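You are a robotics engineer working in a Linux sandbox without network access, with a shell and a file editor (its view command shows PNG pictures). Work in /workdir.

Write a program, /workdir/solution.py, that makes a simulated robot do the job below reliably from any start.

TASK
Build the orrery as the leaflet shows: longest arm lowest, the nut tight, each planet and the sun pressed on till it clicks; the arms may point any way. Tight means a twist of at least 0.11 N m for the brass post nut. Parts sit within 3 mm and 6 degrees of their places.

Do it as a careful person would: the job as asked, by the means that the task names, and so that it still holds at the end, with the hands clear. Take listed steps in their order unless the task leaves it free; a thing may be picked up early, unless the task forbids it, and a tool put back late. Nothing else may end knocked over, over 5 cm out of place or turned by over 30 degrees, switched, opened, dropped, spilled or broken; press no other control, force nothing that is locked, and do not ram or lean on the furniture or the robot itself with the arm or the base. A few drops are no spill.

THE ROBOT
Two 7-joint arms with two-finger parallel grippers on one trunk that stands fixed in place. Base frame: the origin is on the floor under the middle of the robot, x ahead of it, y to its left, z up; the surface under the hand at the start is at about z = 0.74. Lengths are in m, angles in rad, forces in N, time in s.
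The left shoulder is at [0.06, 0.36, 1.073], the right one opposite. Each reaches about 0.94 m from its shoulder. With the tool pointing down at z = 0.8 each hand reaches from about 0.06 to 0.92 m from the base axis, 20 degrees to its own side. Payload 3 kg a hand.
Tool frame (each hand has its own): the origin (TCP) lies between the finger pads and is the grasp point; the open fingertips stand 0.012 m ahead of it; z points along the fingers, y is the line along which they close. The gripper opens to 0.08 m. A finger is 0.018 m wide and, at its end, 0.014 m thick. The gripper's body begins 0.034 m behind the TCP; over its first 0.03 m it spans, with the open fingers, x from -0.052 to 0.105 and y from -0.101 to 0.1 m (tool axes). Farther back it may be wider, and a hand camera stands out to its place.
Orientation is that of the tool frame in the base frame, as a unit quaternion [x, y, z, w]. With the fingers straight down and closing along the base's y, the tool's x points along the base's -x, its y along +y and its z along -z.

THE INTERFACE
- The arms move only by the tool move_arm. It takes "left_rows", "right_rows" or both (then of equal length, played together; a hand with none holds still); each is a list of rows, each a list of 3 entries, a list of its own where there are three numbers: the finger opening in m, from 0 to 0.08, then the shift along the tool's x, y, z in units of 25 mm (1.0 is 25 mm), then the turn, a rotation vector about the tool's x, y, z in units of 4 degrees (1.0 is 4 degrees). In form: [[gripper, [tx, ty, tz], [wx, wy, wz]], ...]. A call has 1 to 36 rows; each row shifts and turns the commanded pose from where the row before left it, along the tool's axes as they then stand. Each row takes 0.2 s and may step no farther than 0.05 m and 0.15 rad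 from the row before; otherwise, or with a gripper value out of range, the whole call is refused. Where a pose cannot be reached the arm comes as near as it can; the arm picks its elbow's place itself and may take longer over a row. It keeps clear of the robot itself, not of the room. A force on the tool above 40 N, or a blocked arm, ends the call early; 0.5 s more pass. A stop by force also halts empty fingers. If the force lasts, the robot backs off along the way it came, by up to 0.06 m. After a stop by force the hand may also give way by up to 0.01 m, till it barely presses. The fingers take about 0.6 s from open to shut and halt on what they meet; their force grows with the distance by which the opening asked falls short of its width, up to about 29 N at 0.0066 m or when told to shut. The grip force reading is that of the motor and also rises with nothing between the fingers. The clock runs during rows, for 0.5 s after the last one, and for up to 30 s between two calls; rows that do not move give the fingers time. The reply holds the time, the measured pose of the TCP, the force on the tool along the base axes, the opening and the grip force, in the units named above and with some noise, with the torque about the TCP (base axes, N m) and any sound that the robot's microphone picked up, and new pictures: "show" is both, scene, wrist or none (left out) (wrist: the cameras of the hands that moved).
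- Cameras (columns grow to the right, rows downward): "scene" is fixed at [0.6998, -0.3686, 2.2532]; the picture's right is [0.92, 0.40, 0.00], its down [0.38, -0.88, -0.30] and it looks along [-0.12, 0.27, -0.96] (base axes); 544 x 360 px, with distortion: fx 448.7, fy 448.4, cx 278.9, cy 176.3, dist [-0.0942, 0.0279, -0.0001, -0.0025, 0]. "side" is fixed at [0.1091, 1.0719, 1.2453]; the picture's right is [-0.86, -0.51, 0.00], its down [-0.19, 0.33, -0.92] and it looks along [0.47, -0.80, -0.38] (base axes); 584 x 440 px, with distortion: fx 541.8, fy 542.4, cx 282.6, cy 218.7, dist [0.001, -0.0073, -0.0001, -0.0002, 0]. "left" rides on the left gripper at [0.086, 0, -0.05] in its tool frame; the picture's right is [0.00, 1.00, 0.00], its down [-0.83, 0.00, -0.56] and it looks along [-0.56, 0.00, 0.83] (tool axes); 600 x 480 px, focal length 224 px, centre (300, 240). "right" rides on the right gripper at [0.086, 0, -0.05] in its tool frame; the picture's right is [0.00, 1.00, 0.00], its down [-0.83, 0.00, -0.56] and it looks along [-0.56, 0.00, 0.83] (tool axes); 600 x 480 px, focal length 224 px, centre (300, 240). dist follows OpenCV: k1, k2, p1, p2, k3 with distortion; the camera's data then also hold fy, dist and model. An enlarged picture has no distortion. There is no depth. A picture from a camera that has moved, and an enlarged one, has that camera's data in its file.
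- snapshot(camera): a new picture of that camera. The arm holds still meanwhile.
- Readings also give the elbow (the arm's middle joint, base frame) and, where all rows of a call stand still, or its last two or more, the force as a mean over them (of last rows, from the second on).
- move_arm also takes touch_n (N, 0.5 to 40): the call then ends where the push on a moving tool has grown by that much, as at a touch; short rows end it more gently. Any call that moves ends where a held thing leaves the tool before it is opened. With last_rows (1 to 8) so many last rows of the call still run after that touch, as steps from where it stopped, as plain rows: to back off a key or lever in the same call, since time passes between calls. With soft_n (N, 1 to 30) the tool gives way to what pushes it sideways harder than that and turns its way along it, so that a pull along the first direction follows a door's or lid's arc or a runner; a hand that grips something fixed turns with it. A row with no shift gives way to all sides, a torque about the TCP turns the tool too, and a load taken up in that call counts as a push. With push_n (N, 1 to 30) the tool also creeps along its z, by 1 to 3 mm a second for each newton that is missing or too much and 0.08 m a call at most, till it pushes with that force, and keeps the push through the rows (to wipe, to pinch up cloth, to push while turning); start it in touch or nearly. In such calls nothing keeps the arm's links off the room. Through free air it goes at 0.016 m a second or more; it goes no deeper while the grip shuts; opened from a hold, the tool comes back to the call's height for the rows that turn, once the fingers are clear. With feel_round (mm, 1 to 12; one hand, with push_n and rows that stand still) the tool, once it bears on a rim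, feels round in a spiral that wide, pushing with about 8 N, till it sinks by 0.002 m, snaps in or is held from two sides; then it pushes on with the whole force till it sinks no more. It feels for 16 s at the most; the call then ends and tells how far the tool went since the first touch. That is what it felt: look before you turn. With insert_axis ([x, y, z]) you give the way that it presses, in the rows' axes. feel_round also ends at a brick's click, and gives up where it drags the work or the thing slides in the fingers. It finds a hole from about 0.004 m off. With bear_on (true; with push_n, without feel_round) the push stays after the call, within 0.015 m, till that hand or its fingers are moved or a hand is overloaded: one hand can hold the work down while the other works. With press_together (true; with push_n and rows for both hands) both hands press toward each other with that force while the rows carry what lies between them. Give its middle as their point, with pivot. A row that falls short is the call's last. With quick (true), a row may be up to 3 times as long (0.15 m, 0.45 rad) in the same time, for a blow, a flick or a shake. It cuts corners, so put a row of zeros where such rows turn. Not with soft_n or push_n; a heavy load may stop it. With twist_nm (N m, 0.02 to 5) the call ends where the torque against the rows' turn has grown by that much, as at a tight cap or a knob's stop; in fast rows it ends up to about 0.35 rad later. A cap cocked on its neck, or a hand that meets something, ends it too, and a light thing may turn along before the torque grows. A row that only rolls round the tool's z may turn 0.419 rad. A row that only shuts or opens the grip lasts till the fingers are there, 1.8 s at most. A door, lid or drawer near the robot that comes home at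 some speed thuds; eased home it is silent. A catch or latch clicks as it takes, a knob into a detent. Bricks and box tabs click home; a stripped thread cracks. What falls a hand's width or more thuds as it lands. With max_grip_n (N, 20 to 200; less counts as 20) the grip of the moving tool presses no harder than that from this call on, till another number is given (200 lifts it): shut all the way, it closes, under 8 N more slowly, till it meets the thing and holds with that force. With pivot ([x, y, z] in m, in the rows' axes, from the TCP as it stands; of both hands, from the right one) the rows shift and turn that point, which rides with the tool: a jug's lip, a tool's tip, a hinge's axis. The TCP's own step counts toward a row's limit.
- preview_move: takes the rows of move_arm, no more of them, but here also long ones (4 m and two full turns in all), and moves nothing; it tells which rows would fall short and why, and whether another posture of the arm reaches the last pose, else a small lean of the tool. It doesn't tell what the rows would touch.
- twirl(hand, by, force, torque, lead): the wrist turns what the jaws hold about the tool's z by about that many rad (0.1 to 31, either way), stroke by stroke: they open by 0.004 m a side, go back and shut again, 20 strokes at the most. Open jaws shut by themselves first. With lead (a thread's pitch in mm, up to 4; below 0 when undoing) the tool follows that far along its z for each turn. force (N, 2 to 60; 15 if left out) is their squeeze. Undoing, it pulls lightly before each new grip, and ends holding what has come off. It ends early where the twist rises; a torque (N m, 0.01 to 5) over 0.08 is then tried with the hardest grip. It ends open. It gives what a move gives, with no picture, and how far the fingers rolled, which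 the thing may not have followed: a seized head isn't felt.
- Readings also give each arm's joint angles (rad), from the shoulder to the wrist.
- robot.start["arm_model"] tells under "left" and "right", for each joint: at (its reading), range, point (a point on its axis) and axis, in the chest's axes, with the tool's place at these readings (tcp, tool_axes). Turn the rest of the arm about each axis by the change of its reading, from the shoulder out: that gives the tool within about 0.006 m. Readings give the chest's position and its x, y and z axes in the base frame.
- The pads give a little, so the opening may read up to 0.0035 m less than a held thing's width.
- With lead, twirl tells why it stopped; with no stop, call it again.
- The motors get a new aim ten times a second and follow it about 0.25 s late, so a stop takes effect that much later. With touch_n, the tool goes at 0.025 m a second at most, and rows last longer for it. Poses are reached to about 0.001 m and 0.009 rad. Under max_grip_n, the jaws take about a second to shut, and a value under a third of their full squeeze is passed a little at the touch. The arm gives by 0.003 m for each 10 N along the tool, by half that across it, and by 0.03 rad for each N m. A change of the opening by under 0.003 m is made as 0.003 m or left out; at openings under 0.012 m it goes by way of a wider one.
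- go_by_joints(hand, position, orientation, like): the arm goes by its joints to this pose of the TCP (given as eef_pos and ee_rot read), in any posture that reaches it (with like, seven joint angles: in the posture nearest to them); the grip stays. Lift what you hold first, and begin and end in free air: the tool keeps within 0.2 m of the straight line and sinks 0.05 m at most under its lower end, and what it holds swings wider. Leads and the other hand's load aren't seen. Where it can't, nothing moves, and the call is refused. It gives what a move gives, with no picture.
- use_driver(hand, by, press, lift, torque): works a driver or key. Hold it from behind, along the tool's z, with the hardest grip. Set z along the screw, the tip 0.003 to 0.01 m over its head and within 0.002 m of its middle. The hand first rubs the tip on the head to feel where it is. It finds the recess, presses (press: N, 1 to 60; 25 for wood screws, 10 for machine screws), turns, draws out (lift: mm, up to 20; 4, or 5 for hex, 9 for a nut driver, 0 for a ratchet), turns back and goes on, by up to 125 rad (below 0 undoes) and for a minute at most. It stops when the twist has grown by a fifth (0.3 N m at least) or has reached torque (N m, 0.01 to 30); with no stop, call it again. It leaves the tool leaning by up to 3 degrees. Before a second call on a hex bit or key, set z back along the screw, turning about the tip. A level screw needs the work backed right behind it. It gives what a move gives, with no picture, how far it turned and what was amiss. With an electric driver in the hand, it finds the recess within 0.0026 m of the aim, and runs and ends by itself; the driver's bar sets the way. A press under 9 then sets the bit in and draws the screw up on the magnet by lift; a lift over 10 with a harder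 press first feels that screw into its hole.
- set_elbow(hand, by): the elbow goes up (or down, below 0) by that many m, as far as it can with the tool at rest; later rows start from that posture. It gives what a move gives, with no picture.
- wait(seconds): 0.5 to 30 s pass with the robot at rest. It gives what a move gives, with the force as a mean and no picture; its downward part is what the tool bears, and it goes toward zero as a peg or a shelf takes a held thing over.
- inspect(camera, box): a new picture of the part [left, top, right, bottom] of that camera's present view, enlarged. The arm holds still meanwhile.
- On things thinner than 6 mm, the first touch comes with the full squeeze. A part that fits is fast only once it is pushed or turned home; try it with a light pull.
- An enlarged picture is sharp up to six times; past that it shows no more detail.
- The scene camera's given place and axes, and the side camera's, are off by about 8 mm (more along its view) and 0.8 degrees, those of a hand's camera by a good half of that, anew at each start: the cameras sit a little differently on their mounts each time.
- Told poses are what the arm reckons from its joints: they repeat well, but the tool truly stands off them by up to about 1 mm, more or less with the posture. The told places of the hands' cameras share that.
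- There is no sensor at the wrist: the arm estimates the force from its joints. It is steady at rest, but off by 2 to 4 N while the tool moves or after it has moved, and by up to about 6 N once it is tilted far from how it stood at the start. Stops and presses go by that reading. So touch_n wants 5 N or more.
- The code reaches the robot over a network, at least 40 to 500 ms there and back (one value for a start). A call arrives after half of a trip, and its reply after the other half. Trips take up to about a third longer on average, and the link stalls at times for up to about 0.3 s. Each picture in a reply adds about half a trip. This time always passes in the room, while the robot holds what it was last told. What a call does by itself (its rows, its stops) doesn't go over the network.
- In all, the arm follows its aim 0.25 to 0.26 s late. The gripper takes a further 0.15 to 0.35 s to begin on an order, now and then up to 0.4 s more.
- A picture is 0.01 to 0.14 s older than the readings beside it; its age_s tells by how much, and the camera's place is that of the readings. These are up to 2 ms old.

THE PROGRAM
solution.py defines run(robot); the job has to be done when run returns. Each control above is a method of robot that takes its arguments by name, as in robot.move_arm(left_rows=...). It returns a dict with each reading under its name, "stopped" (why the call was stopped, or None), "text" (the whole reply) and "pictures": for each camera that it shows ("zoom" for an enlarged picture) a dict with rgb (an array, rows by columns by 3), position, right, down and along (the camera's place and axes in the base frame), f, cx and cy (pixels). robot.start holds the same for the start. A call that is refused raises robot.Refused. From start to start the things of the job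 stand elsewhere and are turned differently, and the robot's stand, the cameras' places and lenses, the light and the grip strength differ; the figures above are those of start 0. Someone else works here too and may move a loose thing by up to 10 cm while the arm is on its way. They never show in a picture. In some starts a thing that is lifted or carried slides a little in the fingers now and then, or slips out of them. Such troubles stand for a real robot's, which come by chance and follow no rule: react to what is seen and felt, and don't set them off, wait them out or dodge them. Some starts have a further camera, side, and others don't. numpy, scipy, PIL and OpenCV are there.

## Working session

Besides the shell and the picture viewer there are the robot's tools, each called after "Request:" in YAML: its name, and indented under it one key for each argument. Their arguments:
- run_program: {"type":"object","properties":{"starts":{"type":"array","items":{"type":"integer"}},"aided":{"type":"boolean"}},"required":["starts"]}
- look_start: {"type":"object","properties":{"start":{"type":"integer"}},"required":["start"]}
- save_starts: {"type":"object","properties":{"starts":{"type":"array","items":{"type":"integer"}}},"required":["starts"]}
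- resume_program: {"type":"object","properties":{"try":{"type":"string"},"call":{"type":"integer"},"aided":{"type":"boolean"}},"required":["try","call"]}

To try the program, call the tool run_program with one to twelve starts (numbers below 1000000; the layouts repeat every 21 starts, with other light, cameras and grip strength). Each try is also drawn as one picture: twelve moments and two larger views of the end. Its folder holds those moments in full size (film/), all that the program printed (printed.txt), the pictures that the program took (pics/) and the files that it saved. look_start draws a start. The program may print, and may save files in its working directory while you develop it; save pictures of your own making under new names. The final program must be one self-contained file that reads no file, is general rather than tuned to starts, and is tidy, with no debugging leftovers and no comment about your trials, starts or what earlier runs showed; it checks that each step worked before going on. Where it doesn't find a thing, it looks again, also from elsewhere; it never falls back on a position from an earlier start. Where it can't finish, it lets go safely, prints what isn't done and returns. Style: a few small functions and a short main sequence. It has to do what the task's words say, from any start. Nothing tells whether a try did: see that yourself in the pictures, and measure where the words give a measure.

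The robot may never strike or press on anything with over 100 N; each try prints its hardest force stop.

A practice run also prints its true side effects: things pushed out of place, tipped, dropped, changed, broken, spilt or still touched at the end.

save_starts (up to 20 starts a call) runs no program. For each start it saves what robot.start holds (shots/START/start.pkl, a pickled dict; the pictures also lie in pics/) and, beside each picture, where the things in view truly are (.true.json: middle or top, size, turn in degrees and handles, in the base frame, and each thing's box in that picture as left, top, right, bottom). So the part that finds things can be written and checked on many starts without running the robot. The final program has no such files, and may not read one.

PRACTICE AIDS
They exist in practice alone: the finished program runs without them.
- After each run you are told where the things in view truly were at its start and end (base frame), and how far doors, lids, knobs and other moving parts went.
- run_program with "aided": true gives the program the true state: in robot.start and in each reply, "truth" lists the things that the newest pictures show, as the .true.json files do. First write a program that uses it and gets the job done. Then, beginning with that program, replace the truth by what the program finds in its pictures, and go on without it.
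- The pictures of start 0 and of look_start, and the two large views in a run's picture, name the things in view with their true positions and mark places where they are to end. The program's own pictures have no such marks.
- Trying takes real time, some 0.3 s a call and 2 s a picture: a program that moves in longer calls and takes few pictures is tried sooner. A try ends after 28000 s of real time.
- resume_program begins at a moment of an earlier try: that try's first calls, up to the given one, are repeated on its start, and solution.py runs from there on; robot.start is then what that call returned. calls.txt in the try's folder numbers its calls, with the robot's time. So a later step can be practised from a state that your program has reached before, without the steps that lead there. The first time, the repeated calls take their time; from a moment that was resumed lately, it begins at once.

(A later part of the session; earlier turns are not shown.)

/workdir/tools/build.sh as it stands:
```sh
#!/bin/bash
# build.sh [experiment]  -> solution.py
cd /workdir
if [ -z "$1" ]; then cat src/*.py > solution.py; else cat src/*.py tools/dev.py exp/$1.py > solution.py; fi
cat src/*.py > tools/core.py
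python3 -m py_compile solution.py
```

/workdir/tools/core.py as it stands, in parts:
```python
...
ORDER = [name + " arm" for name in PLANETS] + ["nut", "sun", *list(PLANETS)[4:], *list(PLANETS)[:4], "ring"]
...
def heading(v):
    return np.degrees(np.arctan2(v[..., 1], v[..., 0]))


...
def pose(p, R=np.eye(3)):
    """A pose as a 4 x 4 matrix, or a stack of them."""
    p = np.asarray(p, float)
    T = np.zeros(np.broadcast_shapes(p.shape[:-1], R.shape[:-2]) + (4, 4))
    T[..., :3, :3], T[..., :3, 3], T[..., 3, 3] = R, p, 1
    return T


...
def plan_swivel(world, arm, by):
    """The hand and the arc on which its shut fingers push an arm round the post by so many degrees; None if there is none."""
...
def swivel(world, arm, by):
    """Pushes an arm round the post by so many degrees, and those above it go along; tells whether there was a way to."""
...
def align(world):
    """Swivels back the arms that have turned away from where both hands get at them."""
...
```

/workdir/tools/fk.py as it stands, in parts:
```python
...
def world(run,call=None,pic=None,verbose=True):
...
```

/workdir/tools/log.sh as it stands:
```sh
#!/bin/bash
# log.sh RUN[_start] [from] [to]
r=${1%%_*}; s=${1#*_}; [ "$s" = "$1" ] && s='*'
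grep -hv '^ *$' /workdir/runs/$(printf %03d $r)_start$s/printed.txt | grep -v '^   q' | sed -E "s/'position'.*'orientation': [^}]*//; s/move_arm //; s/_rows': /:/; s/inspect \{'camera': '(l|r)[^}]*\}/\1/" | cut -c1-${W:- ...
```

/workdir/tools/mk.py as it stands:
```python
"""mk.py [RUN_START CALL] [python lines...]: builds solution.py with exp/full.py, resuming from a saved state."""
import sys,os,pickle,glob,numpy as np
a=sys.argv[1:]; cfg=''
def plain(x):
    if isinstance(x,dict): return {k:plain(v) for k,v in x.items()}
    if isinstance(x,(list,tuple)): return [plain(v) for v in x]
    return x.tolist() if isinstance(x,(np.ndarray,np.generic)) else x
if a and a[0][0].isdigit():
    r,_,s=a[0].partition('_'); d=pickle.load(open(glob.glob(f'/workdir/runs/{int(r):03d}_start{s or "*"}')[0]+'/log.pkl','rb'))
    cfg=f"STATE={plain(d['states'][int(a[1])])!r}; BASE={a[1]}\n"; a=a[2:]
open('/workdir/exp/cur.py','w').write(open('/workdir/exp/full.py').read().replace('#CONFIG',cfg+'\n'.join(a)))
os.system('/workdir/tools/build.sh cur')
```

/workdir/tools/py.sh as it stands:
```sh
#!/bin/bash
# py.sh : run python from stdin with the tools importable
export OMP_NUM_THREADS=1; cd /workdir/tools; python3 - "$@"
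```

```bash
cd /workdir && cat tools/fk.py | head -40 && tools/py.sh <<'E'
from fk import *
import core
for run in ('64_61','64_65','64_70'):
    w0=world(run,pic=None,verbose=False); call=max(w0.d['states']); w=world(run,call,verbose=False)
    core.review=lambda w:None
    t=time.time()
    print(run,[round(heading(p.pose[:3,0])) for p in w.parts.values() if p.kind=='arm'])
    r=swivel(w,w.parts[ORDER[0]],45) or swivel(w,w.parts[ORDER[0]],-45); print(r,[round(heading(p.pose[:3,0])) for p in w.parts.values() if p.kind=='arm'])
    align(w); print([round(heading(p.pose[:3,0])) for p in w.parts.values() if p.kind=='arm'],w.robot.n,time.time()-t)
    for n in ['mars arm','earth arm','venus arm','jupiter arm','saturn arm']:
        print(n,bool(plan_swivel(w,w.parts[n],15)),bool(plan_swivel(w,w.parts[n],-15)),end='; ')
    print()
E
```

```text
"""offline world from a saved state with the Fake robot: w=world('49_1',925)"""
from fake import *
import glob
def world(run,call=None,pic=None,verbose=True):
    r,_,s=run.partition('_'); d=pickle.load(open(glob.glob(f'/workdir/runs/{int(r):03d}_start{s}')[0]+'/log.pkl','rb'))
    st=d['states'][call] if call else d['looks'][pic or max(d['looks'])]['state']
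    w=World(Fake(int(s)%21,verbose))
    for n,(T,f) in st['parts'].items(): w.parts[n].pose=None if T is None else np.array(T); w.parts[n].fitted=f
    for p,T in zip(w.props,st['props']): p.pose=None if T is None else np.array(T)
    w.corner=np.array(st['corner']); w.room=make_room(*w.corner[:2]); w.unseen=[]; w.d=d
    for h in w.hands: put(h,h.home)
    return w
def put(h,T,width=None):
    q=h.linkage.solve(T[None])[0][0]; v=h.robot.verbose; h.robot.verbose=False
    if width is not None: h.robot.state[h.side+'_gripper_width']=width
    h.read(h.robot.go_by_joints(h.side,place(T).tolist(),Rotation.from_matrix(axes(T)).as_quat().tolist(),q.tolist())); h.aim=h.pose; h.robot.verbose=v
def at_pic(run,k,verbose=False):
    """the world as it was at picture k, with both arms' postures and loads"""
    w=world(run,pic=k,verbose=verbose); e=w.d['looks'][k]; h=getattr(w,e['side'])
    for g,(q,width) in ((h,e['own']),(h.other,e['other'])):
        T=g.linkage.forward(q[None])[2][0]; g.robot.state[g.side+'_gripper_width']=width; v=g.robot.verbose; g.robot.verbose=False
        g.read(g.robot.go_by_joints(g.side,place(T).tolist(),Rotation.from_matrix(axes(T)).as_quat().tolist(),q.tolist())); g.aim=g.pose; g.opening=width; g.robot.verbose=v
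    for side,name,grasp in e['held']:
        g=getattr(w,side); g.held,g.grasp=w.parts[name],grasp; g.held.pose=g.pose@grasp
    return w
def yp(T): R=axes(T); return f"{np.round(place(T),3)} y{heading(np.cross(R[:, 1], UP)):.0f} p{np.degrees(np.arctan2(-R[2, 0], -R[2, 2])):.0f}"
64_61 [-175, -145, 164, -141, 166, -144, 4, 165]
True [-130, -100, -151, -96, -149, -99, 49, -150]
[180, -150, 159, -147, 160, -149, -1, 160] 16 5.652667999267578
mars arm True True; earth arm True True; venus arm True True; jupiter arm True True; saturn arm False False; 
64_65 [162, -159, 146, -142, 146, -148, -11, 146]
True [-153, -114, -169, -97, -169, -103, 34, -169]
[180, -141, 164, -150, 138, -155, -18, 139] 25 8.416113138198853
mars arm True True; earth arm True True; venus arm True True; jupiter arm True True; saturn arm False True; 
64_70 [179, -152, 157, -147, 157, -151, 2, 156]
True [-136, -107, -158, -102, -158, -106, 47, -159]
[180, -150, 158, -146, 158, -150, 3, 157] 17 6.299797773361206
mars arm True True; earth arm True True; venus arm True True; jupiter arm True True; saturn arm False False; 
```

```bash
cd /workdir && python3 tools/mk.py "AFTER=1" && grep -n "^AFTER=1" solution.py
```

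```text
2233:AFTER=1
```

Request:
run_program:
  starts: [114,117,111,106,109,110,113,108,115,119,121,124]
  aided: false

```text
start 114: the program ran to its end; ended at 2733 s after 1577 calls; force stops 0; side effects: none; picture: runs/065_start114/film.png
truly, at the start (base frame, m): orrery stand middle [0.537, 0.116, 0.811], turned -119.0 degrees; blue neptune arm middle [0.53, 0.342, 0.808], turned 0.0 degrees; teal uranus arm middle [0.518, -0.102, 0.802], turned 0.0 degrees; yellow saturn arm middle [0.605, 0.392, 0.796], turned 180.0 degrees; brown jupiter arm middle [0.625, -0.152, 0.789], turned 180.0 degrees; red mars arm middle [0.468, 0.442, 0.787], turned 0.0 degrees; green earth arm middle [0.46, -0.362, 0.772], turned 1.0 degrees; white venus arm middle [0.673, 0.183, 0.767], turned -88.0 degrees; grey mercury arm middle [0.79, -0.14, 0.762], turned -156.0 degrees; cream planet ring middle [0.673, -0.272, 0.76], turned -90.0 degrees; blue neptune ball middle [0.609, -0.049, 0.748], turned 59.0 degrees; teal uranus ball middle [0.61, 0.271, 0.749], turned 51.0 degrees; yellow saturn ball middle [0.467, -0.24, 0.767], turned 119.0 degrees; brown jupiter ball middle [0.688, 0.6, 0.753], turned 101.0 degrees; red mars ball middle [0.746, -0.292, 0.746], turned -134.0 degrees; green earth ball middle [0.416, 0.403, 0.756], turned -9.0 degrees
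truly, at the end (base frame, m): orrery stand middle [0.537, 0.116, 0.811], turned -119.0 degrees; blue neptune arm middle [0.427, 0.11, 0.835], turned -177.0 degrees; teal uranus arm middle [0.45, 0.072, 0.841], turned -152.0 degrees; yellow saturn arm middle [0.466, 0.153, 0.846], turned 152.0 degrees; brown jupiter arm middle [0.484, 0.09, 0.85], turned -153.0 degrees; red mars arm middle [0.496, 0.138, 0.861], turned 150.0 degrees; green earth arm middle [0.504, 0.101, 0.866], turned -155.0 degrees; white venus arm middle [0.561, 0.115, 0.874], turned -3.0 degrees; grey mercury arm middle [0.521, 0.123, 0.879], turned 156.0 degrees; cream planet ring middle [0.388, 0.193, 0.906], turned -85.0 degrees; blue neptune ball middle [0.309, 0.103, 0.897], turned -41.0 degrees; teal uranus ball middle [0.357, 0.023, 0.898], turned 72.0 degrees; yellow saturn ball middle [0.388, 0.193, 0.9], turned 119.0 degrees; brown jupiter ball middle [0.423, 0.06, 0.9], turned -171.0 degrees; red mars ball middle [0.449, 0.164, 0.904], turned -68.0 degrees; green earth ball middle [0.463, 0.083, 0.903], turned 53.0 degrees
y0 p1 F [-1, 0, 1] w 0.0  
#1574 t=2725 R go_b  [0.3401, -0.3802, 1.1198] y0 p0 F [-1, 0, 0] w 0.0  
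#1575 t=2728 L go_b  [0.4802, 0.1172, 1.0651] y0 p10 F [1, 1, 1] w 0.0  
#1576 pic375 left  
dial [0.5373 0.1168] [-177, -153, 151, -153, 150, -156, -2, 156]
SWIVELLED earth arm 9 True
TESTED at call 1576
#1577 t=2733 L go_b  [0.3399, 0.38, 1.1202] y-0 p-0 F [2, -2, 0] w 0.0 cpu2 
RSS 397 CPU 557

start 117: the program ran to its end; ended at 2871 s after 1454 calls; force stops 0; side effects: none; picture: runs/065_start117/film.png
truly, at the start (base frame, m): orrery stand middle [0.51, 0.138, 0.811], turned 114.0 degrees; blue neptune arm middle [0.48, 0.342, 0.808], turned 0.0 degrees; teal uranus arm middle [0.468, -0.102, 0.802], turned 0.0 degrees; yellow saturn arm middle [0.675, 0.633, 0.749], turned -2.0 degrees; brown jupiter arm middle [0.665, -0.372, 0.78], turned -34.0 degrees; red mars arm middle [0.478, 0.661, 0.778], turned 77.0 degrees; green earth arm middle [0.321, -0.339, 0.777], turned -112.0 degrees; white venus arm middle [0.682, 0.394, 0.773], turned 4.0 degrees; grey mercury arm middle [0.517, -0.37, 0.762], turned 9.0 degrees; cream planet ring middle [0.623, -0.272, 0.76], turned -90.0 degrees; blue neptune ball middle [0.699, -0.285, 0.748], turned -59.0 degrees; teal uranus ball middle [0.47, 0.292, 0.749], turned -148.0 degrees; yellow saturn ball middle [0.707, -0.148, 0.758], turned -10.0 degrees; brown jupiter ball middle [0.402, 0.591, 0.753], turned -30.0 degrees; red mars ball middle [0.464, -0.266, 0.755], turned -21.0 degrees; green earth ball middle [0.36, 0.389, 0.756], turned -92.0 degrees
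truly, at the end (base frame, m): orrery stand middle [0.509, 0.138, 0.811], turned 114.0 degrees; blue neptune arm middle [0.4, 0.142, 0.835], turned 177.0 degrees; teal uranus arm middle [0.422, 0.094, 0.841], turned -153.0 degrees; yellow saturn arm middle [0.446, 0.185, 0.846], turned 142.0 degrees; brown jupiter arm middle [0.457, 0.11, 0.851], turned -152.0 degrees; red mars arm middle [0.471, 0.163, 0.862], turned 145.0 degrees; green earth arm middle [0.48, 0.117, 0.866], turned -144.0 degrees; white venus arm middle [0.534, 0.14, 0.874], turned 6.0 degrees; grey mercury arm middle [0.493, 0.144, 0.879], turned 159.0 degrees; cream planet ring middle [0.375, 0.237, 0.907], turned 21.0 degrees; blue neptune ball middle [0.282, 0.147, 0.897], turned -63.0 degrees; teal uranus ball middle [0.328, 0.048, 0.898], turned -147.0 degrees; yellow saturn ball middle [0.376, 0.237, 0.901], turned 130.0 degrees; brown jupiter ball middle [0.397, 0.079, 0.902], turned 50.0 degrees; red mars ball middle [0.426, 0.192, 0.904], turned -65.0 degrees; green earth ball middle [0.443, 0.092, 0.903], turned 53.0 degrees
p-0 F [3, 1, 0] w 0.0  
#1451 t=2864 R go_b  [0.3397, -0.3803, 1.1198] y-0 p0 F [1, 2, 0] w 0.0  
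#1452 t=2866 L go_b  [0.4563, 0.1512, 1.0648] y-15 p10 F [1, 2, 1] w 0.0  
#1453 pic377 left  
dial [0.5109 0.1366] [177, -153, 142, -153, 145, -146, 7, 158]
SWIVELLED mercury arm -10 True
TESTED at call 1453
#1454 t=2871 L go_b  [0.3402, 0.3806, 1.1202] y0 p0 F [1, 2, 1] w 0.0 cpu2 
RSS 385 CPU 494

start 111: the program ran to its end; ended at 2755 s after 1380 calls; force stops 0; side effects: none; picture: runs/065_start111/film.png
truly, at the start (base frame, m): orrery stand middle [0.503, 0.124, 0.811], turned -31.0 degrees; blue neptune arm middle [0.48, 0.342, 0.808], turned 0.0 degrees; teal uranus arm middle [0.468, -0.102, 0.802], turned 0.0 degrees; yellow saturn arm middle [0.641, 0.553, 0.796], turned 79.0 degrees; brown jupiter arm middle [0.575, -0.152, 0.789], turned 180.0 degrees; red mars arm middle [0.464, 0.544, 0.787], turned 94.0 degrees; green earth arm middle [0.54, -0.022, 0.772], turned 169.0 degrees; white venus arm middle [0.517, 0.268, 0.767], turned -1.0 degrees; grey mercury arm middle [0.349, -0.323, 0.771], turned -170.0 degrees; cream planet ring middle [0.623, -0.272, 0.76], turned -90.0 degrees; blue neptune ball middle [0.561, -0.254, 0.757], turned 25.0 degrees; teal uranus ball middle [0.673, 0.4, 0.749], turned 100.0 degrees; yellow saturn ball middle [0.491, -0.384, 0.758], turned 160.0 degrees; brown jupiter ball middle [0.396, 0.518, 0.762], turned -118.0 degrees; red mars ball middle [0.441, -0.399, 0.746], turned 45.0 degrees; green earth ball middle [0.435, 0.383, 0.756], turned 175.0 degrees
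truly, at the end (base frame, m): orrery stand middle [0.503, 0.124, 0.811], turned -31.0 degrees; blue neptune arm middle [0.394, 0.118, 0.835], turned -177.0 degrees; teal uranus arm middle [0.418, 0.077, 0.841], turned -151.0 degrees; yellow saturn arm middle [0.437, 0.167, 0.846], turned 147.0 degrees; brown jupiter arm middle [0.451, 0.097, 0.851], turned -152.0 degrees; red mars arm middle [0.463, 0.146, 0.861], turned 150.0 degrees; green earth arm middle [0.471, 0.108, 0.866], turned -154.0 degrees; white venus arm middle [0.528, 0.121, 0.874], turned -7.0 degrees; grey mercury arm middle [0.488, 0.132, 0.879], turned 151.0 degrees; cream planet ring middle [0.623, -0.272, 0.76], turned -90.0 degrees; blue neptune ball middle [0.16, -0.052, 0.054], turned -166.0 degrees; teal uranus ball middle [0.673, 0.4, 0.749], turned 99.0 degrees; yellow saturn ball middle [0.491, -0.384, 0.758], turned 160.0 degrees; brown jupiter ball middle [0.396, 0.518, 0.762], turned -118.0 degrees; red mars ball middle [0.416, 0.173, 0.904], turned -154.0 degrees; green earth ball middle [0.43, 0.089, 0.904], turned 53.0 degrees
1.0733] y128 p-16 F [0, 0, 0] w 0.0  
#1375 t=2749 R go_b  [0.7101, -0.3622, 1.0736] y90 p-20 F [0, 0, 1] w 0.0  
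#1376 pic384 right  
#1377 t=2752 R go_b  [0.5694, -0.3697, 1.0733] y60 p-20 F [0, -2, 1] w 0.0  
#1378 pic385 right  
#1379 t=2754 R go_b  [0.3981, -0.3703, 1.0739] y60 p-20 F [1, -1, 0] w 0.0  
#1380 pic386 right  
RSS 583 CPU 529
FAILED Missing('the neptune is nowhere to be seen')

start 106: the program ran to its end; ended at 3507 s after 1847 calls; force stops 0; side effects: none; picture: runs/065_start106/film.png
truly, at the start (base frame, m): orrery stand middle [0.602, 0.115, 0.811], turned 12.0 degrees; blue neptune arm middle [0.58, 0.342, 0.808], turned 0.0 degrees; teal uranus arm middle [0.568, -0.102, 0.802], turned 0.0 degrees; yellow saturn arm middle [0.655, 0.392, 0.796], turned 180.0 degrees; brown jupiter arm middle [0.909, -0.241, 0.78], turned -89.0 degrees; red mars arm middle [0.518, 0.442, 0.787], turned 0.0 degrees; green earth arm middle [0.608, -0.152, 0.781], turned -14.0 degrees; white venus arm middle [0.644, 0.282, 0.767], turned 163.0 degrees; grey mercury arm middle [0.45, -0.195, 0.771], turned -141.0 degrees; cream planet ring middle [0.723, -0.272, 0.76], turned -90.0 degrees; blue neptune ball middle [0.471, -0.346, 0.748], turned -21.0 degrees; teal uranus ball middle [0.574, 0.282, 0.749], turned -3.0 degrees; yellow saturn ball middle [0.537, -0.03, 0.758], turned 61.0 degrees; brown jupiter ball middle [0.525, 0.258, 0.753], turned -17.0 degrees; red mars ball middle [0.776, -0.012, 0.746], turned -163.0 degrees; green earth ball middle [0.49, 0.227, 0.747], turned 124.0 degrees
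truly, at the end (base frame, m): orrery stand middle [0.601, 0.114, 0.811], turned 12.0 degrees; blue neptune arm middle [0.492, 0.109, 0.835], turned -177.0 degrees; teal uranus arm middle [0.515, 0.069, 0.841], turned -152.0 degrees; yellow saturn arm middle [0.536, 0.16, 0.846], turned 144.0 degrees; brown jupiter arm middle [0.553, 0.081, 0.851], turned -144.0 degrees; red mars arm middle [0.562, 0.139, 0.861], turned 147.0 degrees; green earth arm middle [0.568, 0.1, 0.866], turned -156.0 degrees; white venus arm middle [0.626, 0.112, 0.874], turned -4.0 degrees; grey mercury arm middle [0.585, 0.12, 0.879], turned 159.0 degrees; cream planet ring middle [0.463, 0.209, 0.906], turned -107.0 degrees; blue neptune ball middle [0.374, 0.104, 0.897], turned -37.0 degrees; teal uranus ball middle [0.422, 0.02, 0.899], turned 60.0 degrees; yellow saturn ball middle [0.464, 0.21, 0.9], turned -94.0 degrees; brown jupiter ball middle [0.497, 0.043, 0.902], turned -54.0 degrees; red mars ball middle [0.517, 0.167, 0.904], turned -53.0 degrees; green earth ball middle [0.527, 0.083, 0.903], turned 117.0 degrees
[-3, 0, -2] w 0.0  
#1844 t=3500 L go_b  [0.5452, 0.0994, 1.0654] y15 p10 F [-1, 3, -1] w 0.0  
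#1845 pic407 left  
dial [0.6006 0.1142] [-178, -152, 144, -145, 147, -157, -4, 159]
SWIVELLED mercury arm -9 True
TESTED at call 1845
#1846 t=3505 L go_b  [0.4662, 0.2797, 1.1206] y9 p5 F [-1, 1, -2] w 0.0 cpu3 
#1847 t=3507 L go_b  [0.3398, 0.3801, 1.1203] y-0 p0 F [0, 2, -1] w 0.0  
RSS 385 CPU 722

start 109: the program ran to its end; ended at 3053 s after 1536 calls; force stops 0; side effects: none; picture: runs/065_start109/film.png
truly, at the start (base frame, m): orrery stand middle [0.608, 0.002, 0.811], turned -127.0 degrees; blue neptune arm middle [0.62, 0.248, 0.808], turned 0.0 degrees; teal uranus arm middle [0.592, -0.212, 0.802], turned 5.0 degrees; yellow saturn arm middle [0.68, 0.555, 0.787], turned -179.0 degrees; brown jupiter arm middle [0.702, -0.253, 0.789], turned -175.0 degrees; red mars arm middle [0.557, 0.347, 0.787], turned 0.0 degrees; green earth arm middle [0.557, -0.301, 0.781], turned 109.0 degrees; white venus arm middle [0.708, 0.15, 0.767], turned -164.0 degrees; grey mercury arm middle [0.726, -0.52, 0.762], turned 7.0 degrees; cream planet ring middle [0.76, -0.369, 0.76], turned -85.0 degrees; blue neptune ball middle [0.844, -0.456, 0.748], turned -55.0 degrees; teal uranus ball middle [0.525, 0.524, 0.748], turned 7.0 degrees; yellow saturn ball middle [0.75, -0.082, 0.758], turned -105.0 degrees; brown jupiter ball middle [0.461, 0.146, 0.753], turned 108.0 degrees; red mars ball middle [0.613, -0.14, 0.746], turned -10.0 degrees; green earth ball middle [0.589, 0.451, 0.756], turned 151.0 degrees
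truly, at the end (base frame, m): orrery stand middle [0.608, 0.002, 0.811], turned -127.0 degrees; blue neptune arm middle [0.498, -0.002, 0.834], turned -178.0 degrees; teal uranus arm middle [0.528, -0.054, 0.84], turned -145.0 degrees; yellow saturn arm middle [0.531, 0.024, 0.846], turned 163.0 degrees; brown jupiter arm middle [0.559, -0.033, 0.851], turned -144.0 degrees; red mars arm middle [0.565, 0.02, 0.861], turned 156.0 degrees; green earth arm middle [0.576, -0.016, 0.866], turned -149.0 degrees; white venus arm middle [0.632, 0.0, 0.874], turned -5.0 degrees; grey mercury arm middle [0.592, 0.008, 0.879], turned 160.0 degrees; cream planet ring middle [0.446, 0.049, 0.905], turned 43.0 degrees; blue neptune ball middle [0.38, -0.007, 0.896], turned -42.0 degrees; teal uranus ball middle [0.441, -0.114, 0.898], turned -176.0 degrees; yellow saturn ball middle [0.447, 0.049, 0.899], turned -42.0 degrees; brown jupiter ball middle [0.504, -0.072, 0.901], turned 73.0 degrees; red mars ball middle [0.516, 0.042, 0.902], turned -57.0 degrees; green earth ball middle [0.538, -0.039, 0.905], turned 158.0 degrees
4 F [1, 0, -2] w 0.0  
#1533 t=3044 L go_b  [0.5671, -0.0389, 1.065] y45 p10 F [1, 0, 0] w 0.0  
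#1534 pic370 left  
dial [0.6074 0.0017] [-179, -145, 162, -144, 156, -149, -5, 159]
SWIVELLED mercury arm -9 True
TESTED at call 1534
#1535 t=3050 L go_b  [0.5031, 0.2295, 1.149] y23 p4 F [0, -1, 0] w 0.0 cpu3 
#1536 t=3053 L go_b  [0.3404, 0.3794, 1.1198] y-0 p0 F [1, -2, 1] w 0.0  
RSS 399 CPU 549

start 110: the program ran to its end; ended at 2521 s after 1419 calls; force stops 0; side effects: none; picture: runs/065_start110/film.png
truly, at the start (base frame, m): orrery stand middle [0.618, 0.076, 0.811], turned 88.0 degrees; blue neptune arm middle [0.63, 0.292, 0.808], turned 0.0 degrees; teal uranus arm middle [0.618, -0.152, 0.802], turned 0.0 degrees; yellow saturn arm middle [0.68, 0.578, 0.792], turned 123.0 degrees; brown jupiter arm middle [0.714, -0.431, 0.78], turned -15.0 degrees; red mars arm middle [0.548, 0.191, 0.778], turned -172.0 degrees; green earth arm middle [0.507, -0.221, 0.781], turned -38.0 degrees; white venus arm middle [0.844, 0.447, 0.767], turned 103.0 degrees; grey mercury arm middle [0.644, -0.079, 0.762], turned -77.0 degrees; cream planet ring middle [0.773, -0.322, 0.76], turned -90.0 degrees; blue neptune ball middle [0.783, -0.088, 0.748], turned -32.0 degrees; teal uranus ball middle [0.639, 0.194, 0.749], turned 174.0 degrees; yellow saturn ball middle [0.494, -0.086, 0.758], turned 18.0 degrees; brown jupiter ball middle [0.796, 0.549, 0.753], turned 155.0 degrees; red mars ball middle [0.759, -0.219, 0.755], turned -49.0 degrees; green earth ball middle [0.761, 0.244, 0.747], turned -107.0 degrees
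truly, at the end (base frame, m): orrery stand middle [0.618, 0.076, 0.811], turned 88.0 degrees; blue neptune arm middle [0.509, 0.072, 0.834], turned -178.0 degrees; teal uranus arm middle [0.53, 0.034, 0.841], turned -154.0 degrees; yellow saturn arm middle [0.546, 0.11, 0.846], turned 154.0 degrees; brown jupiter arm middle [0.567, 0.047, 0.851], turned -150.0 degrees; red mars arm middle [0.576, 0.095, 0.861], turned 155.0 degrees; green earth arm middle [0.588, 0.056, 0.866], turned -146.0 degrees; white venus arm middle [0.643, 0.076, 0.874], turned 1.0 degrees; grey mercury arm middle [0.602, 0.082, 0.879], turned 159.0 degrees; cream planet ring middle [0.466, 0.148, 0.905], turned -86.0 degrees; blue neptune ball middle [0.391, 0.067, 0.896], turned -42.0 degrees; teal uranus ball middle [0.435, -0.011, 0.898], turned 151.0 degrees; yellow saturn ball middle [0.467, 0.148, 0.899], turned 54.0 degrees; brown jupiter ball middle [0.508, 0.014, 0.901], turned 63.0 degrees; red mars ball middle [0.527, 0.116, 0.904], turned -67.0 degrees; green earth ball middle [0.551, 0.031, 0.904], turned 47.0 degrees
p0 F [-3, -1, 2] w 0.0  
#1416 t=2515 L go_b  [0.5632, 0.0609, 1.0649] y15 p10 F [-1, -2, 1] w 0.0  
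#1417 pic331 left  
dial [0.6186 0.0756] [-178, -154, 153, -150, 154, -146, 1, 158]
SWIVELLED mercury arm -10 True
TESTED at call 1417
#1418 t=2519 L go_b  [0.4808, 0.2666, 1.1287] y9 p5 F [1, -2, 1] w 0.0 cpu2 
#1419 t=2521 L go_b  [0.3397, 0.38, 1.12] y-0 p0 F [0, -2, 1] w 0.0  
RSS 386 CPU 525

start 113: the program ran to its end; ended at 2630 s after 1433 calls; force stops 0; side effects: none; picture: runs/065_start113/film.png
truly, at the start (base frame, m): orrery stand middle [0.522, 0.121, 0.811], turned -94.0 degrees; blue neptune arm middle [0.526, 0.329, 0.808], turned 1.0 degrees; teal uranus arm middle [0.515, -0.088, 0.802], turned 0.0 degrees; yellow saturn arm middle [0.6, 0.38, 0.796], turned -179.0 degrees; brown jupiter arm middle [0.665, 0.083, 0.78], turned 73.0 degrees; red mars arm middle [0.461, 0.427, 0.787], turned 1.0 degrees; green earth arm middle [0.427, -0.015, 0.772], turned -169.0 degrees; white venus arm middle [0.72, 0.603, 0.767], turned 95.0 degrees; grey mercury arm middle [0.453, -0.363, 0.762], turned -9.0 degrees; cream planet ring middle [0.671, -0.257, 0.76], turned -90.0 degrees; blue neptune ball middle [0.462, -0.222, 0.757], turned -165.0 degrees; teal uranus ball middle [0.73, 0.368, 0.749], turned -115.0 degrees; yellow saturn ball middle [0.592, -0.363, 0.758], turned 152.0 degrees; brown jupiter ball middle [0.546, 0.509, 0.765], turned 62.0 degrees; red mars ball middle [0.678, -0.358, 0.746], turned 131.0 degrees; green earth ball middle [0.724, 0.466, 0.747], turned 98.0 degrees
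truly, at the end (base frame, m): orrery stand middle [0.521, 0.121, 0.811], turned -94.0 degrees; blue neptune arm middle [0.412, 0.123, 0.835], turned 179.0 degrees; teal uranus arm middle [0.434, 0.078, 0.84], turned -154.0 degrees; yellow saturn arm middle [0.451, 0.158, 0.846], turned 151.0 degrees; brown jupiter arm middle [0.467, 0.096, 0.851], turned -155.0 degrees; red mars arm middle [0.481, 0.142, 0.861], turned 151.0 degrees; green earth arm middle [0.49, 0.103, 0.866], turned -150.0 degrees; white venus arm middle [0.546, 0.121, 0.874], turned 0.0 degrees; grey mercury arm middle [0.506, 0.127, 0.879], turned 156.0 degrees; cream planet ring middle [0.373, 0.199, 0.905], turned -104.0 degrees; blue neptune ball middle [0.293, 0.125, 0.897], turned -47.0 degrees; teal uranus ball middle [0.338, 0.033, 0.897], turned -169.0 degrees; yellow saturn ball middle [0.373, 0.199, 0.899], turned -149.0 degrees; brown jupiter ball middle [0.405, 0.069, 0.901], turned 69.0 degrees; red mars ball middle [0.433, 0.167, 0.903], turned -61.0 degrees; green earth ball middle [0.451, 0.081, 0.904], turned -3.0 degrees
F [0, -2, -2] w 0.0  
#1430 t=2623 L go_b  [0.5504, 0.1708, 1.0652] y-120 p10 F [0, -2, -1] w 0.0  
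#1431 pic358 left  
dial [0.5214 0.1211] [178, -154, 151, -155, 151, -150, 1, 157]
SWIVELLED uranus arm 8 True
TESTED at call 1431
#1432 t=2628 L go_b  [0.4546, 0.2956, 1.1216] y-61 p4 F [1, -3, -1] w 0.0 cpu2 
#1433 t=2630 L go_b  [0.3402, 0.3803, 1.12] y0 p0 F [-1, 0, -2] w 0.0  
RSS 390 CPU 521

start 108: the program ran to its end; ended at 2945 s after 1445 calls; force stops 0; side effects: none; picture: runs/065_start108/film.png
truly, at the start (base frame, m): orrery stand middle [0.555, 0.048, 0.811], turned -176.0 degrees; blue neptune arm middle [0.53, 0.292, 0.808], turned 0.0 degrees; teal uranus arm middle [0.518, -0.152, 0.802], turned 0.0 degrees; yellow saturn arm middle [0.595, 0.198, 0.787], turned 162.0 degrees; brown jupiter arm middle [0.467, -0.44, 0.78], turned 175.0 degrees; red mars arm middle [0.365, 0.512, 0.778], turned 93.0 degrees; green earth arm middle [0.458, -0.252, 0.781], turned 0.0 degrees; white venus arm middle [0.685, 0.548, 0.772], turned 108.0 degrees; grey mercury arm middle [0.836, -0.307, 0.762], turned 70.0 degrees; cream planet ring middle [0.673, -0.322, 0.76], turned -90.0 degrees; blue neptune ball middle [0.675, -0.236, 0.757], turned -55.0 degrees; teal uranus ball middle [0.417, 0.184, 0.749], turned -148.0 degrees; yellow saturn ball middle [0.678, -0.071, 0.758], turned -127.0 degrees; brown jupiter ball middle [0.583, 0.453, 0.762], turned 66.0 degrees; red mars ball middle [0.449, -0.203, 0.755], turned 7.0 degrees; green earth ball middle [0.377, 0.308, 0.747], turned 14.0 degrees
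truly, at the end (base frame, m): orrery stand middle [0.554, 0.048, 0.811], turned -177.0 degrees; blue neptune arm middle [0.444, 0.051, 0.835], turned 178.0 degrees; teal uranus arm middle [0.465, 0.008, 0.84], turned -156.0 degrees; yellow saturn arm middle [0.481, 0.08, 0.846], turned 155.0 degrees; brown jupiter arm middle [0.502, 0.019, 0.851], turned -150.0 degrees; red mars arm middle [0.512, 0.066, 0.861], turned 156.0 degrees; green earth arm middle [0.522, 0.031, 0.866], turned -152.0 degrees; white venus arm middle [0.578, 0.05, 0.874], turned 5.0 degrees; grey mercury arm middle [0.538, 0.054, 0.879], turned 159.0 degrees; cream planet ring middle [0.4, 0.116, 0.906], turned -98.0 degrees; blue neptune ball middle [0.326, 0.053, 0.897], turned -177.0 degrees; teal uranus ball middle [0.369, -0.035, 0.897], turned 41.0 degrees; yellow saturn ball middle [0.401, 0.116, 0.9], turned -12.0 degrees; brown jupiter ball middle [0.443, -0.013, 0.901], turned 82.0 degrees; red mars ball middle [0.462, 0.087, 0.903], turned -56.0 degrees; green earth ball middle [0.482, 0.011, 0.903], turned 70.0 degrees
-151, 155, -152, 3, 154]
SWIVELLED mercury arm -9 True
TESTED at call 1441
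#1442 t=2939 L go_b  [0.5741, 0.1512, 1.1287] y-147 p5 F [0, -1, -1] w 0.0 cpu3 
#1443 t=2941 L go_b  [0.5075, 0.2531, 1.1589] y-97 p0 F [0, -1, -2] w 0.0  
#1444 t=2943 L go_b  [0.4238, 0.3304, 1.1555] y-49 p-2 F [-1, -1, -2] w 0.0  
#1445 t=2945 L go_b  [0.3396, 0.3798, 1.1202] y0 p0 F [-1, 0, 0] w 0.0  
RSS 385 CPU 553

start 115: the program ran to its end; ended at 2737 s after 1426 calls; force stops 0; side effects: none; picture: runs/065_start115/film.png
truly, at the start (base frame, m): orrery stand middle [0.613, 0.018, 0.811], turned -87.0 degrees; blue neptune arm middle [0.63, 0.242, 0.808], turned 0.0 degrees; teal uranus arm middle [0.618, -0.202, 0.802], turned 0.0 degrees; yellow saturn arm middle [0.79, 0.553, 0.787], turned 164.0 degrees; brown jupiter arm middle [0.645, -0.121, 0.78], turned 167.0 degrees; red mars arm middle [0.523, 0.314, 0.787], turned 13.0 degrees; green earth arm middle [0.575, -0.413, 0.781], turned -25.0 degrees; white venus arm middle [0.586, 0.154, 0.767], turned 124.0 degrees; grey mercury arm middle [0.704, -0.313, 0.771], turned -172.0 degrees; cream planet ring middle [0.773, -0.372, 0.76], turned -90.0 degrees; blue neptune ball middle [0.491, -0.054, 0.748], turned 133.0 degrees; teal uranus ball middle [0.55, 0.371, 0.758], turned -87.0 degrees; yellow saturn ball middle [0.768, -0.198, 0.767], turned -80.0 degrees; brown jupiter ball middle [0.668, 0.174, 0.753], turned -3.0 degrees; red mars ball middle [0.497, -0.335, 0.755], turned 110.0 degrees; green earth ball middle [0.517, 0.205, 0.747], turned -137.0 degrees
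truly, at the end (base frame, m): orrery stand middle [0.613, 0.018, 0.811], turned -87.0 degrees; blue neptune arm middle [0.503, 0.022, 0.835], turned 178.0 degrees; teal uranus arm middle [0.524, -0.023, 0.841], turned -155.0 degrees; yellow saturn arm middle [0.541, 0.053, 0.846], turned 153.0 degrees; brown jupiter arm middle [0.561, -0.01, 0.851], turned -151.0 degrees; red mars arm middle [0.57, 0.036, 0.861], turned 156.0 degrees; green earth arm middle [0.581, 0.001, 0.866], turned -152.0 degrees; white venus arm middle [0.637, 0.017, 0.874], turned -3.0 degrees; grey mercury arm middle [0.597, 0.024, 0.879], turned 160.0 degrees; cream planet ring middle [0.461, 0.092, 0.905], turned -101.0 degrees; blue neptune ball middle [0.385, 0.026, 0.896], turned -45.0 degrees; teal uranus ball middle [0.428, -0.067, 0.898], turned 53.0 degrees; yellow saturn ball middle [0.462, 0.091, 0.899], turned -154.0 degrees; brown jupiter ball middle [0.501, -0.041, 0.902], turned 63.0 degrees; red mars ball middle [0.52, 0.057, 0.903], turned -49.0 degrees; green earth ball middle [0.541, -0.019, 0.904], turned -152.0 degrees
-33 p-0 F [2, 3, 0] w 0.0  
#1423 t=2730 L go_b  [0.5636, 0.0466, 1.0655] y-30 p10 F [2, 2, 0] w 0.0  
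#1424 pic348 left  
dial [0.6132 0.0181] [177, -155, 153, -152, 155, -152, -5, 157]
SWIVELLED venus arm 15 True
TESTED at call 1424
#1425 t=2735 L go_b  [0.4831, 0.2555, 1.1282] y-15 p5 F [1, 1, 0] w 0.0 cpu3 
#1426 t=2736 L go_b  [0.3401, 0.3802, 1.12] y0 p0 F [1, 0, 1] w 0.0  
RSS 389 CPU 530

start 119: the program ran to its end; ended at 3228 s after 1542 calls; force stops 0; side effects: none; picture: runs/065_start119/film.png
truly, at the start (base frame, m): orrery stand middle [0.697, 0.085, 0.811], turned -138.0 degrees; blue neptune arm middle [0.617, 0.334, 0.808], turned 0.0 degrees; teal uranus arm middle [0.618, -0.102, 0.802], turned 0.0 degrees; yellow saturn arm middle [0.834, 0.622, 0.787], turned 157.0 degrees; brown jupiter arm middle [0.915, -0.31, 0.78], turned 124.0 degrees; red mars arm middle [0.537, 0.653, 0.778], turned 108.0 degrees; green earth arm middle [0.498, -0.041, 0.772], turned -16.0 degrees; white venus arm middle [0.61, 0.629, 0.767], turned 111.0 degrees; grey mercury arm middle [0.781, -0.057, 0.762], turned -178.0 degrees; cream planet ring middle [0.773, -0.272, 0.76], turned -90.0 degrees; blue neptune ball middle [0.729, -0.391, 0.748], turned -12.0 degrees; teal uranus ball middle [0.724, 0.239, 0.749], turned -91.0 degrees; yellow saturn ball middle [0.799, -0.4, 0.756], turned 86.0 degrees; brown jupiter ball middle [0.745, 0.478, 0.762], turned 7.0 degrees; red mars ball middle [0.566, -0.005, 0.746], turned -46.0 degrees; green earth ball middle [0.465, 0.287, 0.747], turned -19.0 degrees
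truly, at the end (base frame, m): orrery stand middle [0.697, 0.085, 0.811], turned -138.0 degrees; blue neptune arm middle [0.587, 0.088, 0.835], turned 178.0 degrees; teal uranus arm middle [0.607, 0.046, 0.84], turned -156.0 degrees; yellow saturn arm middle [0.628, 0.125, 0.846], turned 149.0 degrees; brown jupiter arm middle [0.642, 0.062, 0.851], turned -157.0 degrees; red mars arm middle [0.656, 0.107, 0.861], turned 150.0 degrees; green earth arm middle [0.664, 0.069, 0.866], turned -154.0 degrees; white venus arm middle [0.721, 0.083, 0.874], turned -3.0 degrees; grey mercury arm middle [0.682, 0.092, 0.879], turned 152.0 degrees; cream planet ring middle [0.552, 0.17, 0.906], turned -90.0 degrees; blue neptune ball middle [0.469, 0.091, 0.897], turned -37.0 degrees; teal uranus ball middle [0.51, 0.005, 0.897], turned 59.0 degrees; yellow saturn ball middle [0.553, 0.17, 0.9], turned -76.0 degrees; brown jupiter ball middle [0.58, 0.036, 0.901], turned -173.0 degrees; red mars ball middle [0.609, 0.133, 0.903], turned -63.0 degrees; green earth ball middle [0.624, 0.051, 0.903], turned -148.0 degrees
415] y1 p5 F [0, 1, 1] w 0.0  
#1539 t=3220 L go_b  [0.6405, 0.0842, 1.0665] y0 p10 F [1, 2, 0] w 0.0  
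#1540 pic365 left  
dial [0.6971 0.0839] [178, -156, 148, -157, 150, -155, -2, 152]
SWIVELLED earth arm 9 True
TESTED at call 1540
#1541 t=3225 L go_b  [0.5134, 0.2786, 1.1431] y0 p5 F [0, -1, 1] w 0.0 cpu3 
#1542 t=3228 L go_b  [0.34, 0.3806, 1.1208] y0 p-0 F [0, 0, 1] w 0.0  
RSS 386 CPU 518

start 121: the program ran to its end; ended at 2655 s after 1401 calls; force stops 0; side effects: none; picture: runs/065_start121/film.png
truly, at the start (base frame, m): orrery stand middle [0.666, 0.003, 0.811], turned 51.0 degrees; blue neptune arm middle [0.63, 0.242, 0.808], turned 0.0 degrees; teal uranus arm middle [0.618, -0.202, 0.802], turned 0.0 degrees; yellow saturn arm middle [0.705, 0.292, 0.796], turned -180.0 degrees; brown jupiter arm middle [0.813, -0.243, 0.789], turned -17.0 degrees; red mars arm middle [0.517, 0.332, 0.787], turned 150.0 degrees; green earth arm middle [0.531, -0.264, 0.781], turned -157.0 degrees; white venus arm middle [0.757, 0.161, 0.767], turned -149.0 degrees; grey mercury arm middle [0.734, -0.455, 0.762], turned 163.0 degrees; cream planet ring middle [0.773, -0.372, 0.76], turned -90.0 degrees; blue neptune ball middle [0.62, -0.141, 0.748], turned 134.0 degrees; teal uranus ball middle [0.655, 0.161, 0.749], turned 147.0 degrees; yellow saturn ball middle [0.534, -0.421, 0.767], turned -133.0 degrees; brown jupiter ball middle [0.498, 0.17, 0.753], turned -29.0 degrees; red mars ball middle [0.757, -0.322, 0.755], turned -52.0 degrees; green earth ball middle [0.693, 0.488, 0.747], turned 50.0 degrees
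truly, at the end (base frame, m): orrery stand middle [0.666, 0.003, 0.811], turned 51.0 degrees; blue neptune arm middle [0.556, 0.007, 0.835], turned 178.0 degrees; teal uranus arm middle [0.578, -0.04, 0.841], turned -153.0 degrees; yellow saturn arm middle [0.603, 0.052, 0.846], turned 141.0 degrees; brown jupiter arm middle [0.614, -0.026, 0.851], turned -149.0 degrees; red mars arm middle [0.624, 0.023, 0.861], turned 154.0 degrees; green earth arm middle [0.634, -0.014, 0.866], turned -151.0 degrees; white venus arm middle [0.69, 0.005, 0.874], turned 5.0 degrees; grey mercury arm middle [0.65, 0.009, 0.879], turned 158.0 degrees; cream planet ring middle [0.533, 0.105, 0.906], turned -81.0 degrees; blue neptune ball middle [0.438, 0.011, 0.896], turned -36.0 degrees; teal uranus ball middle [0.483, -0.086, 0.899], turned 68.0 degrees; yellow saturn ball middle [0.533, 0.105, 0.9], turned -154.0 degrees; brown jupiter ball middle [0.555, -0.06, 0.902], turned 175.0 degrees; red mars ball middle [0.575, 0.046, 0.902], turned 81.0 degrees; green earth ball middle [0.594, -0.034, 0.904], turned -129.0 degrees
 p10 F [1, 0, 0] w 0.0  
#1398 pic346 left  
dial [0.6656 0.0028] [178, -153, 142, -149, 155, -151, 5, 158]
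SWIVELLED mercury arm -10 True
TESTED at call 1398
#1399 t=2650 L go_b  [0.6245, 0.1901, 1.1622] y-91 p4 F [1, -1, 1] w 0.0 cpu3 
#1400 t=2652 L go_b  [0.4861, 0.31, 1.1831] y-45 p0 F [1, -1, 2] w 0.0  
#1401 t=2655 L go_b  [0.3404, 0.3793, 1.12] y0 p-0 F [1, -2, 2] w 0.0  
RSS 396 CPU 506

start 124: the program ran to its end; ended at 751 s after 320 calls; force stops 0; side effects: none; picture: runs/065_start124/film.png
truly, at the start (base frame, m): orrery stand middle [0.592, 0.067, 0.811], turned 33.0 degrees; blue neptune arm middle [0.58, 0.292, 0.808], turned 0.0 degrees; teal uranus arm middle [0.568, -0.152, 0.802], turned 0.0 degrees; yellow saturn arm middle [0.881, 0.413, 0.787], turned -76.0 degrees; brown jupiter arm middle [0.58, -0.091, 0.78], turned -164.0 degrees; red mars arm middle [0.528, 0.343, 0.787], turned 166.0 degrees; green earth arm middle [0.472, -0.223, 0.781], turned -140.0 degrees; white venus arm middle [0.451, 0.233, 0.767], turned -146.0 degrees; grey mercury arm middle [0.439, -0.041, 0.762], turned 102.0 degrees; cream planet ring middle [0.723, -0.322, 0.76], turned -90.0 degrees; blue neptune ball middle [0.579, -0.304, 0.757], turned 71.0 degrees; teal uranus ball middle [0.644, 0.508, 0.758], turned 31.0 degrees; yellow saturn ball middle [0.487, -0.396, 0.758], turned 141.0 degrees; brown jupiter ball middle [0.592, 0.544, 0.753], turned 35.0 degrees; red mars ball middle [0.797, -0.356, 0.746], turned -35.0 degrees; green earth ball middle [0.683, 0.398, 0.756], turned 102.0 degrees
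truly, at the end (base frame, m): orrery stand middle [0.592, 0.067, 0.811], turned 33.0 degrees; blue neptune arm middle [0.482, 0.066, 0.835], turned -179.0 degrees; teal uranus arm middle [0.507, 0.019, 0.841], turned -150.0 degrees; yellow saturn arm middle [0.727, 0.279, 0.749], turned -119.0 degrees; brown jupiter arm middle [0.58, -0.091, 0.78], turned -164.0 degrees; red mars arm middle [0.528, 0.343, 0.787], turned 166.0 degrees; green earth arm middle [0.472, -0.223, 0.781], turned -140.0 degrees; white venus arm middle [0.451, 0.233, 0.767], turned -146.0 degrees; grey mercury arm middle [0.638, -0.257, 0.771], turned 89.0 degrees; cream planet ring middle [0.723, -0.322, 0.76], turned -90.0 degrees; blue neptune ball middle [0.579, -0.304, 0.757], turned 71.0 degrees; teal uranus ball middle [0.644, 0.508, 0.758], turned 31.0 degrees; yellow saturn ball middle [0.487, -0.396, 0.758], turned 141.0 degrees; brown jupiter ball middle [0.592, 0.544, 0.753], turned 35.0 degrees; red mars ball middle [0.797, -0.356, 0.746], turned -35.0 degrees; green earth ball middle [0.683, 0.398, 0.756], turned 102.0 degrees
 -1] w 0.0047  
#317 t=744 L go_b  [0.6682, 0.2158, 0.8178] y-30 p7 F [0, 1, 1] w 0.0047  
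#318 t=748 L move {'touch_n': 9} [0.6677, 0.2155, 0.7572] y-30 p7 F [0, 0, 2] w 0.0047  
#319 t=749 L move  [0.6677, 0.2154, 0.7573] y-30 p7 F [0, 0, 1] w 0.0156  
#320 t=751 L move  [0.6628, 0.2187, 0.8021] y-30 p7 F [0, 0, 0] w 0.0156  
LAID
RSS 390 CPU 343
FAILED Failed('the saturn arm would not go on')
```

```bash
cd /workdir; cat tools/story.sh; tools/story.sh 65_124
```

```text
#!/bin/bash
# story.sh RUN_START : steps, setbacks, sounds and stops only
W=360 /workdir/tools/log.sh $1 | sed -E "s/\['stops so far[^]]*\]//; s/, 'stops so far[^']*'//" | grep -v " twir " | grep "^STEP\|^Trying\|^SOLO\|^NUDGED\|^SWIVELLED\|^LAID\|^STOCK\|^FAILED\|^CRASH\|^DONE\|^RSS\|heard\|stopped\|REFUSED" | grep -v "heard: snap'" | sed -E "s/^#([0-9]+).* ([LR]) (go_b|move|twir).*\[.(heard: [a-z, ]*|stopped).*/@\1\2 \4/; s/^STEP (.*) at call /|\1 /; s/Trying again: /!/; s/heard: //; s/^#([0-9]+) REFUSED.*/@\1 refused/; s/ the / /g; s/!the /!/; s/ in fingers//" | uniq -c | sed -E 's/^ *1 //; s/^ *([0-9]+) /\1x /' | tr '\n' ' '; echo
STOCK missing [] |neptune arm 78 LAID |uranus arm 161 @178R stopped !uranus arm has left fingers. @192R stopped !uranus arm has left fingers. |saturn arm 249 @266L stopped !saturn arm has left fingers. !left hand finds no clear way to [0.668 0.216 0.818]. !left hand finds no clear way to [0.698 0.216 0.818]. !left hand finds no clear way to [0.578 0.216 0.818]. !left hand finds no clear way to [0.698 0.186 0.818]. !left hand finds no clear way to [0.698 0.156 0.818]. 2x !left hand finds no clear way to [0.668 0.216 0.818]. !left hand finds no clear way to [0.698 0.216 0.818]. !left hand finds no clear way to [0.668 0.186 0.818]. 2x !left hand finds no clear way to [0.668 0.216 0.818]. 2x LAID RSS 390 CPU 343 FAILED Failed('the saturn arm would not go on') 
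```

```bash
cd /workdir && for s in 114 117 111 106 109 110 113 108 115 119 121; do echo "== $s"; grep -hE "^(STEP|Trying again|LAID|NUDGED|SOLO|DONE|FAILED|SWIVELLED)" runs/065_start$s/printed.txt | awk '/^STEP swiveltest/{exit} /^STEP/{name=$2 ($3=="arm"?"A":""); next} {printf "[%s] %s; ", name, $0}' | sed 's/Trying again: //g' ; echo; done
```

```text
== 114
[mercuryA] the fingers did not get the mercury arm.; [nut] the nut has left the fingers.; [nut] the nut cannot be made out in the fingers.; [nut] LAID; [nut] LAID; [nut] LAID; [earth] LAID; [venus] the venus has left the fingers.; [mercury] SOLO; [ring] DONE at call 1515; 
== 117
[mars] LAID; [mercury] SOLO; [ring] DONE at call 1380; 
== 111
[neptuneA] LAID; [mars] LAID; [mercury] SOLO; [neptune] the neptune has left the fingers.; [neptune] the neptune is nowhere to be seen.; [neptune] SWIVELLED neptune arm -15 True; [neptune] SWIVELLED uranus arm 17 True; [neptune] SWIVELLED jupiter arm 9 True; [neptune] SWIVELLED earth arm 11 True; [neptune] the neptune is nowhere to be seen.; [neptune] FAILED Missing('the neptune is nowhere to be seen'); 
== 106
[nut] LAID; [mars] LAID; [earth] LAID; [earth] SOLO; [mercury] LAID; [saturn] the saturn has left the fingers.; [saturn] the fingers did not get the saturn.; [saturn] SWIVELLED earth arm 9 True; [saturn] LAID; [saturn] LAID; [jupiter] LAID; [jupiter] SWIVELLED neptune arm 34 True; [jupiter] SWIVELLED saturn arm -30 True; [jupiter] SWIVELLED mercury arm -40 True; [jupiter] the left hand finds no clear way to [ 0.5   -0.005  0.863].; [jupiter] the left hand finds no clear way to [ 0.501 -0.003  0.859].; [jupiter] the left hand finds no clear way to [ 0.501 -0.004  0.866].; [jupiter] LAID; [jupiter] SWIVELLED earth arm 13 True; [jupiter] LAID; [jupiter] the left hand finds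 no clear way to [ 0.5   -0.002  0.86 ].; [jupiter] the left hand finds no clear way to [ 0.501 -0.003  0.859].; [jupiter] the left hand finds no clear way to [ 0.499 -0.003  0.857].; [jupiter] LAID; [jupiter] SOLO; [jupiter] the jupiter did not click.; [jupiter] SOLO; [jupiter] the jupiter is caught.; [ring] DONE at call 1750; 
== 109
[mars] LAID; [earth] LAID; [earth] the earth has left the fingers.; [earth] LAID; [mercury] SOLO; [ring] the ring has turned too far in the fingers.; [ring] LAID; [ring] DONE at call 1456; 
== 110
[mercuryA] the fingers did not get the mercury arm.; [nut] LAID; [mars] LAID; [venus] LAID; [mercury] LAID; [ring] DONE at call 1355; 
== 113
[earth] the earth has left the fingers.; [mercury] SOLO; [jupiter] the jupiter has turned too far in the fingers.; [jupiter] LAID; [ring] DONE at call 1388; 
== 108
[earth] LAID; [mercury] SOLO; [neptune] the neptune has turned too far in the fingers.; [neptune] LAID; [jupiter] the jupiter is caught.; [ring] DONE at call 1390; 
== 115
[neptuneA] LAID; [earth] LAID; [mercury] SOLO; [saturn] the fingers did not get the saturn.; [saturn] LAID; [ring] DONE at call 1381; 
== 119
[neptuneA] LAID; [neptuneA] LAID; [venus] the venus did not click.; [venus] the venus has turned too far in the fingers.; [venus] LAID; [venus] SWIVELLED mercury arm 10 True; [mercury] SOLO; [saturn] LAID; [ring] DONE at call 1486; 
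== 121
[mars] LAID; [mars] SOLO; [mercury] SOLO; [ring] DONE at call 1345; 
```

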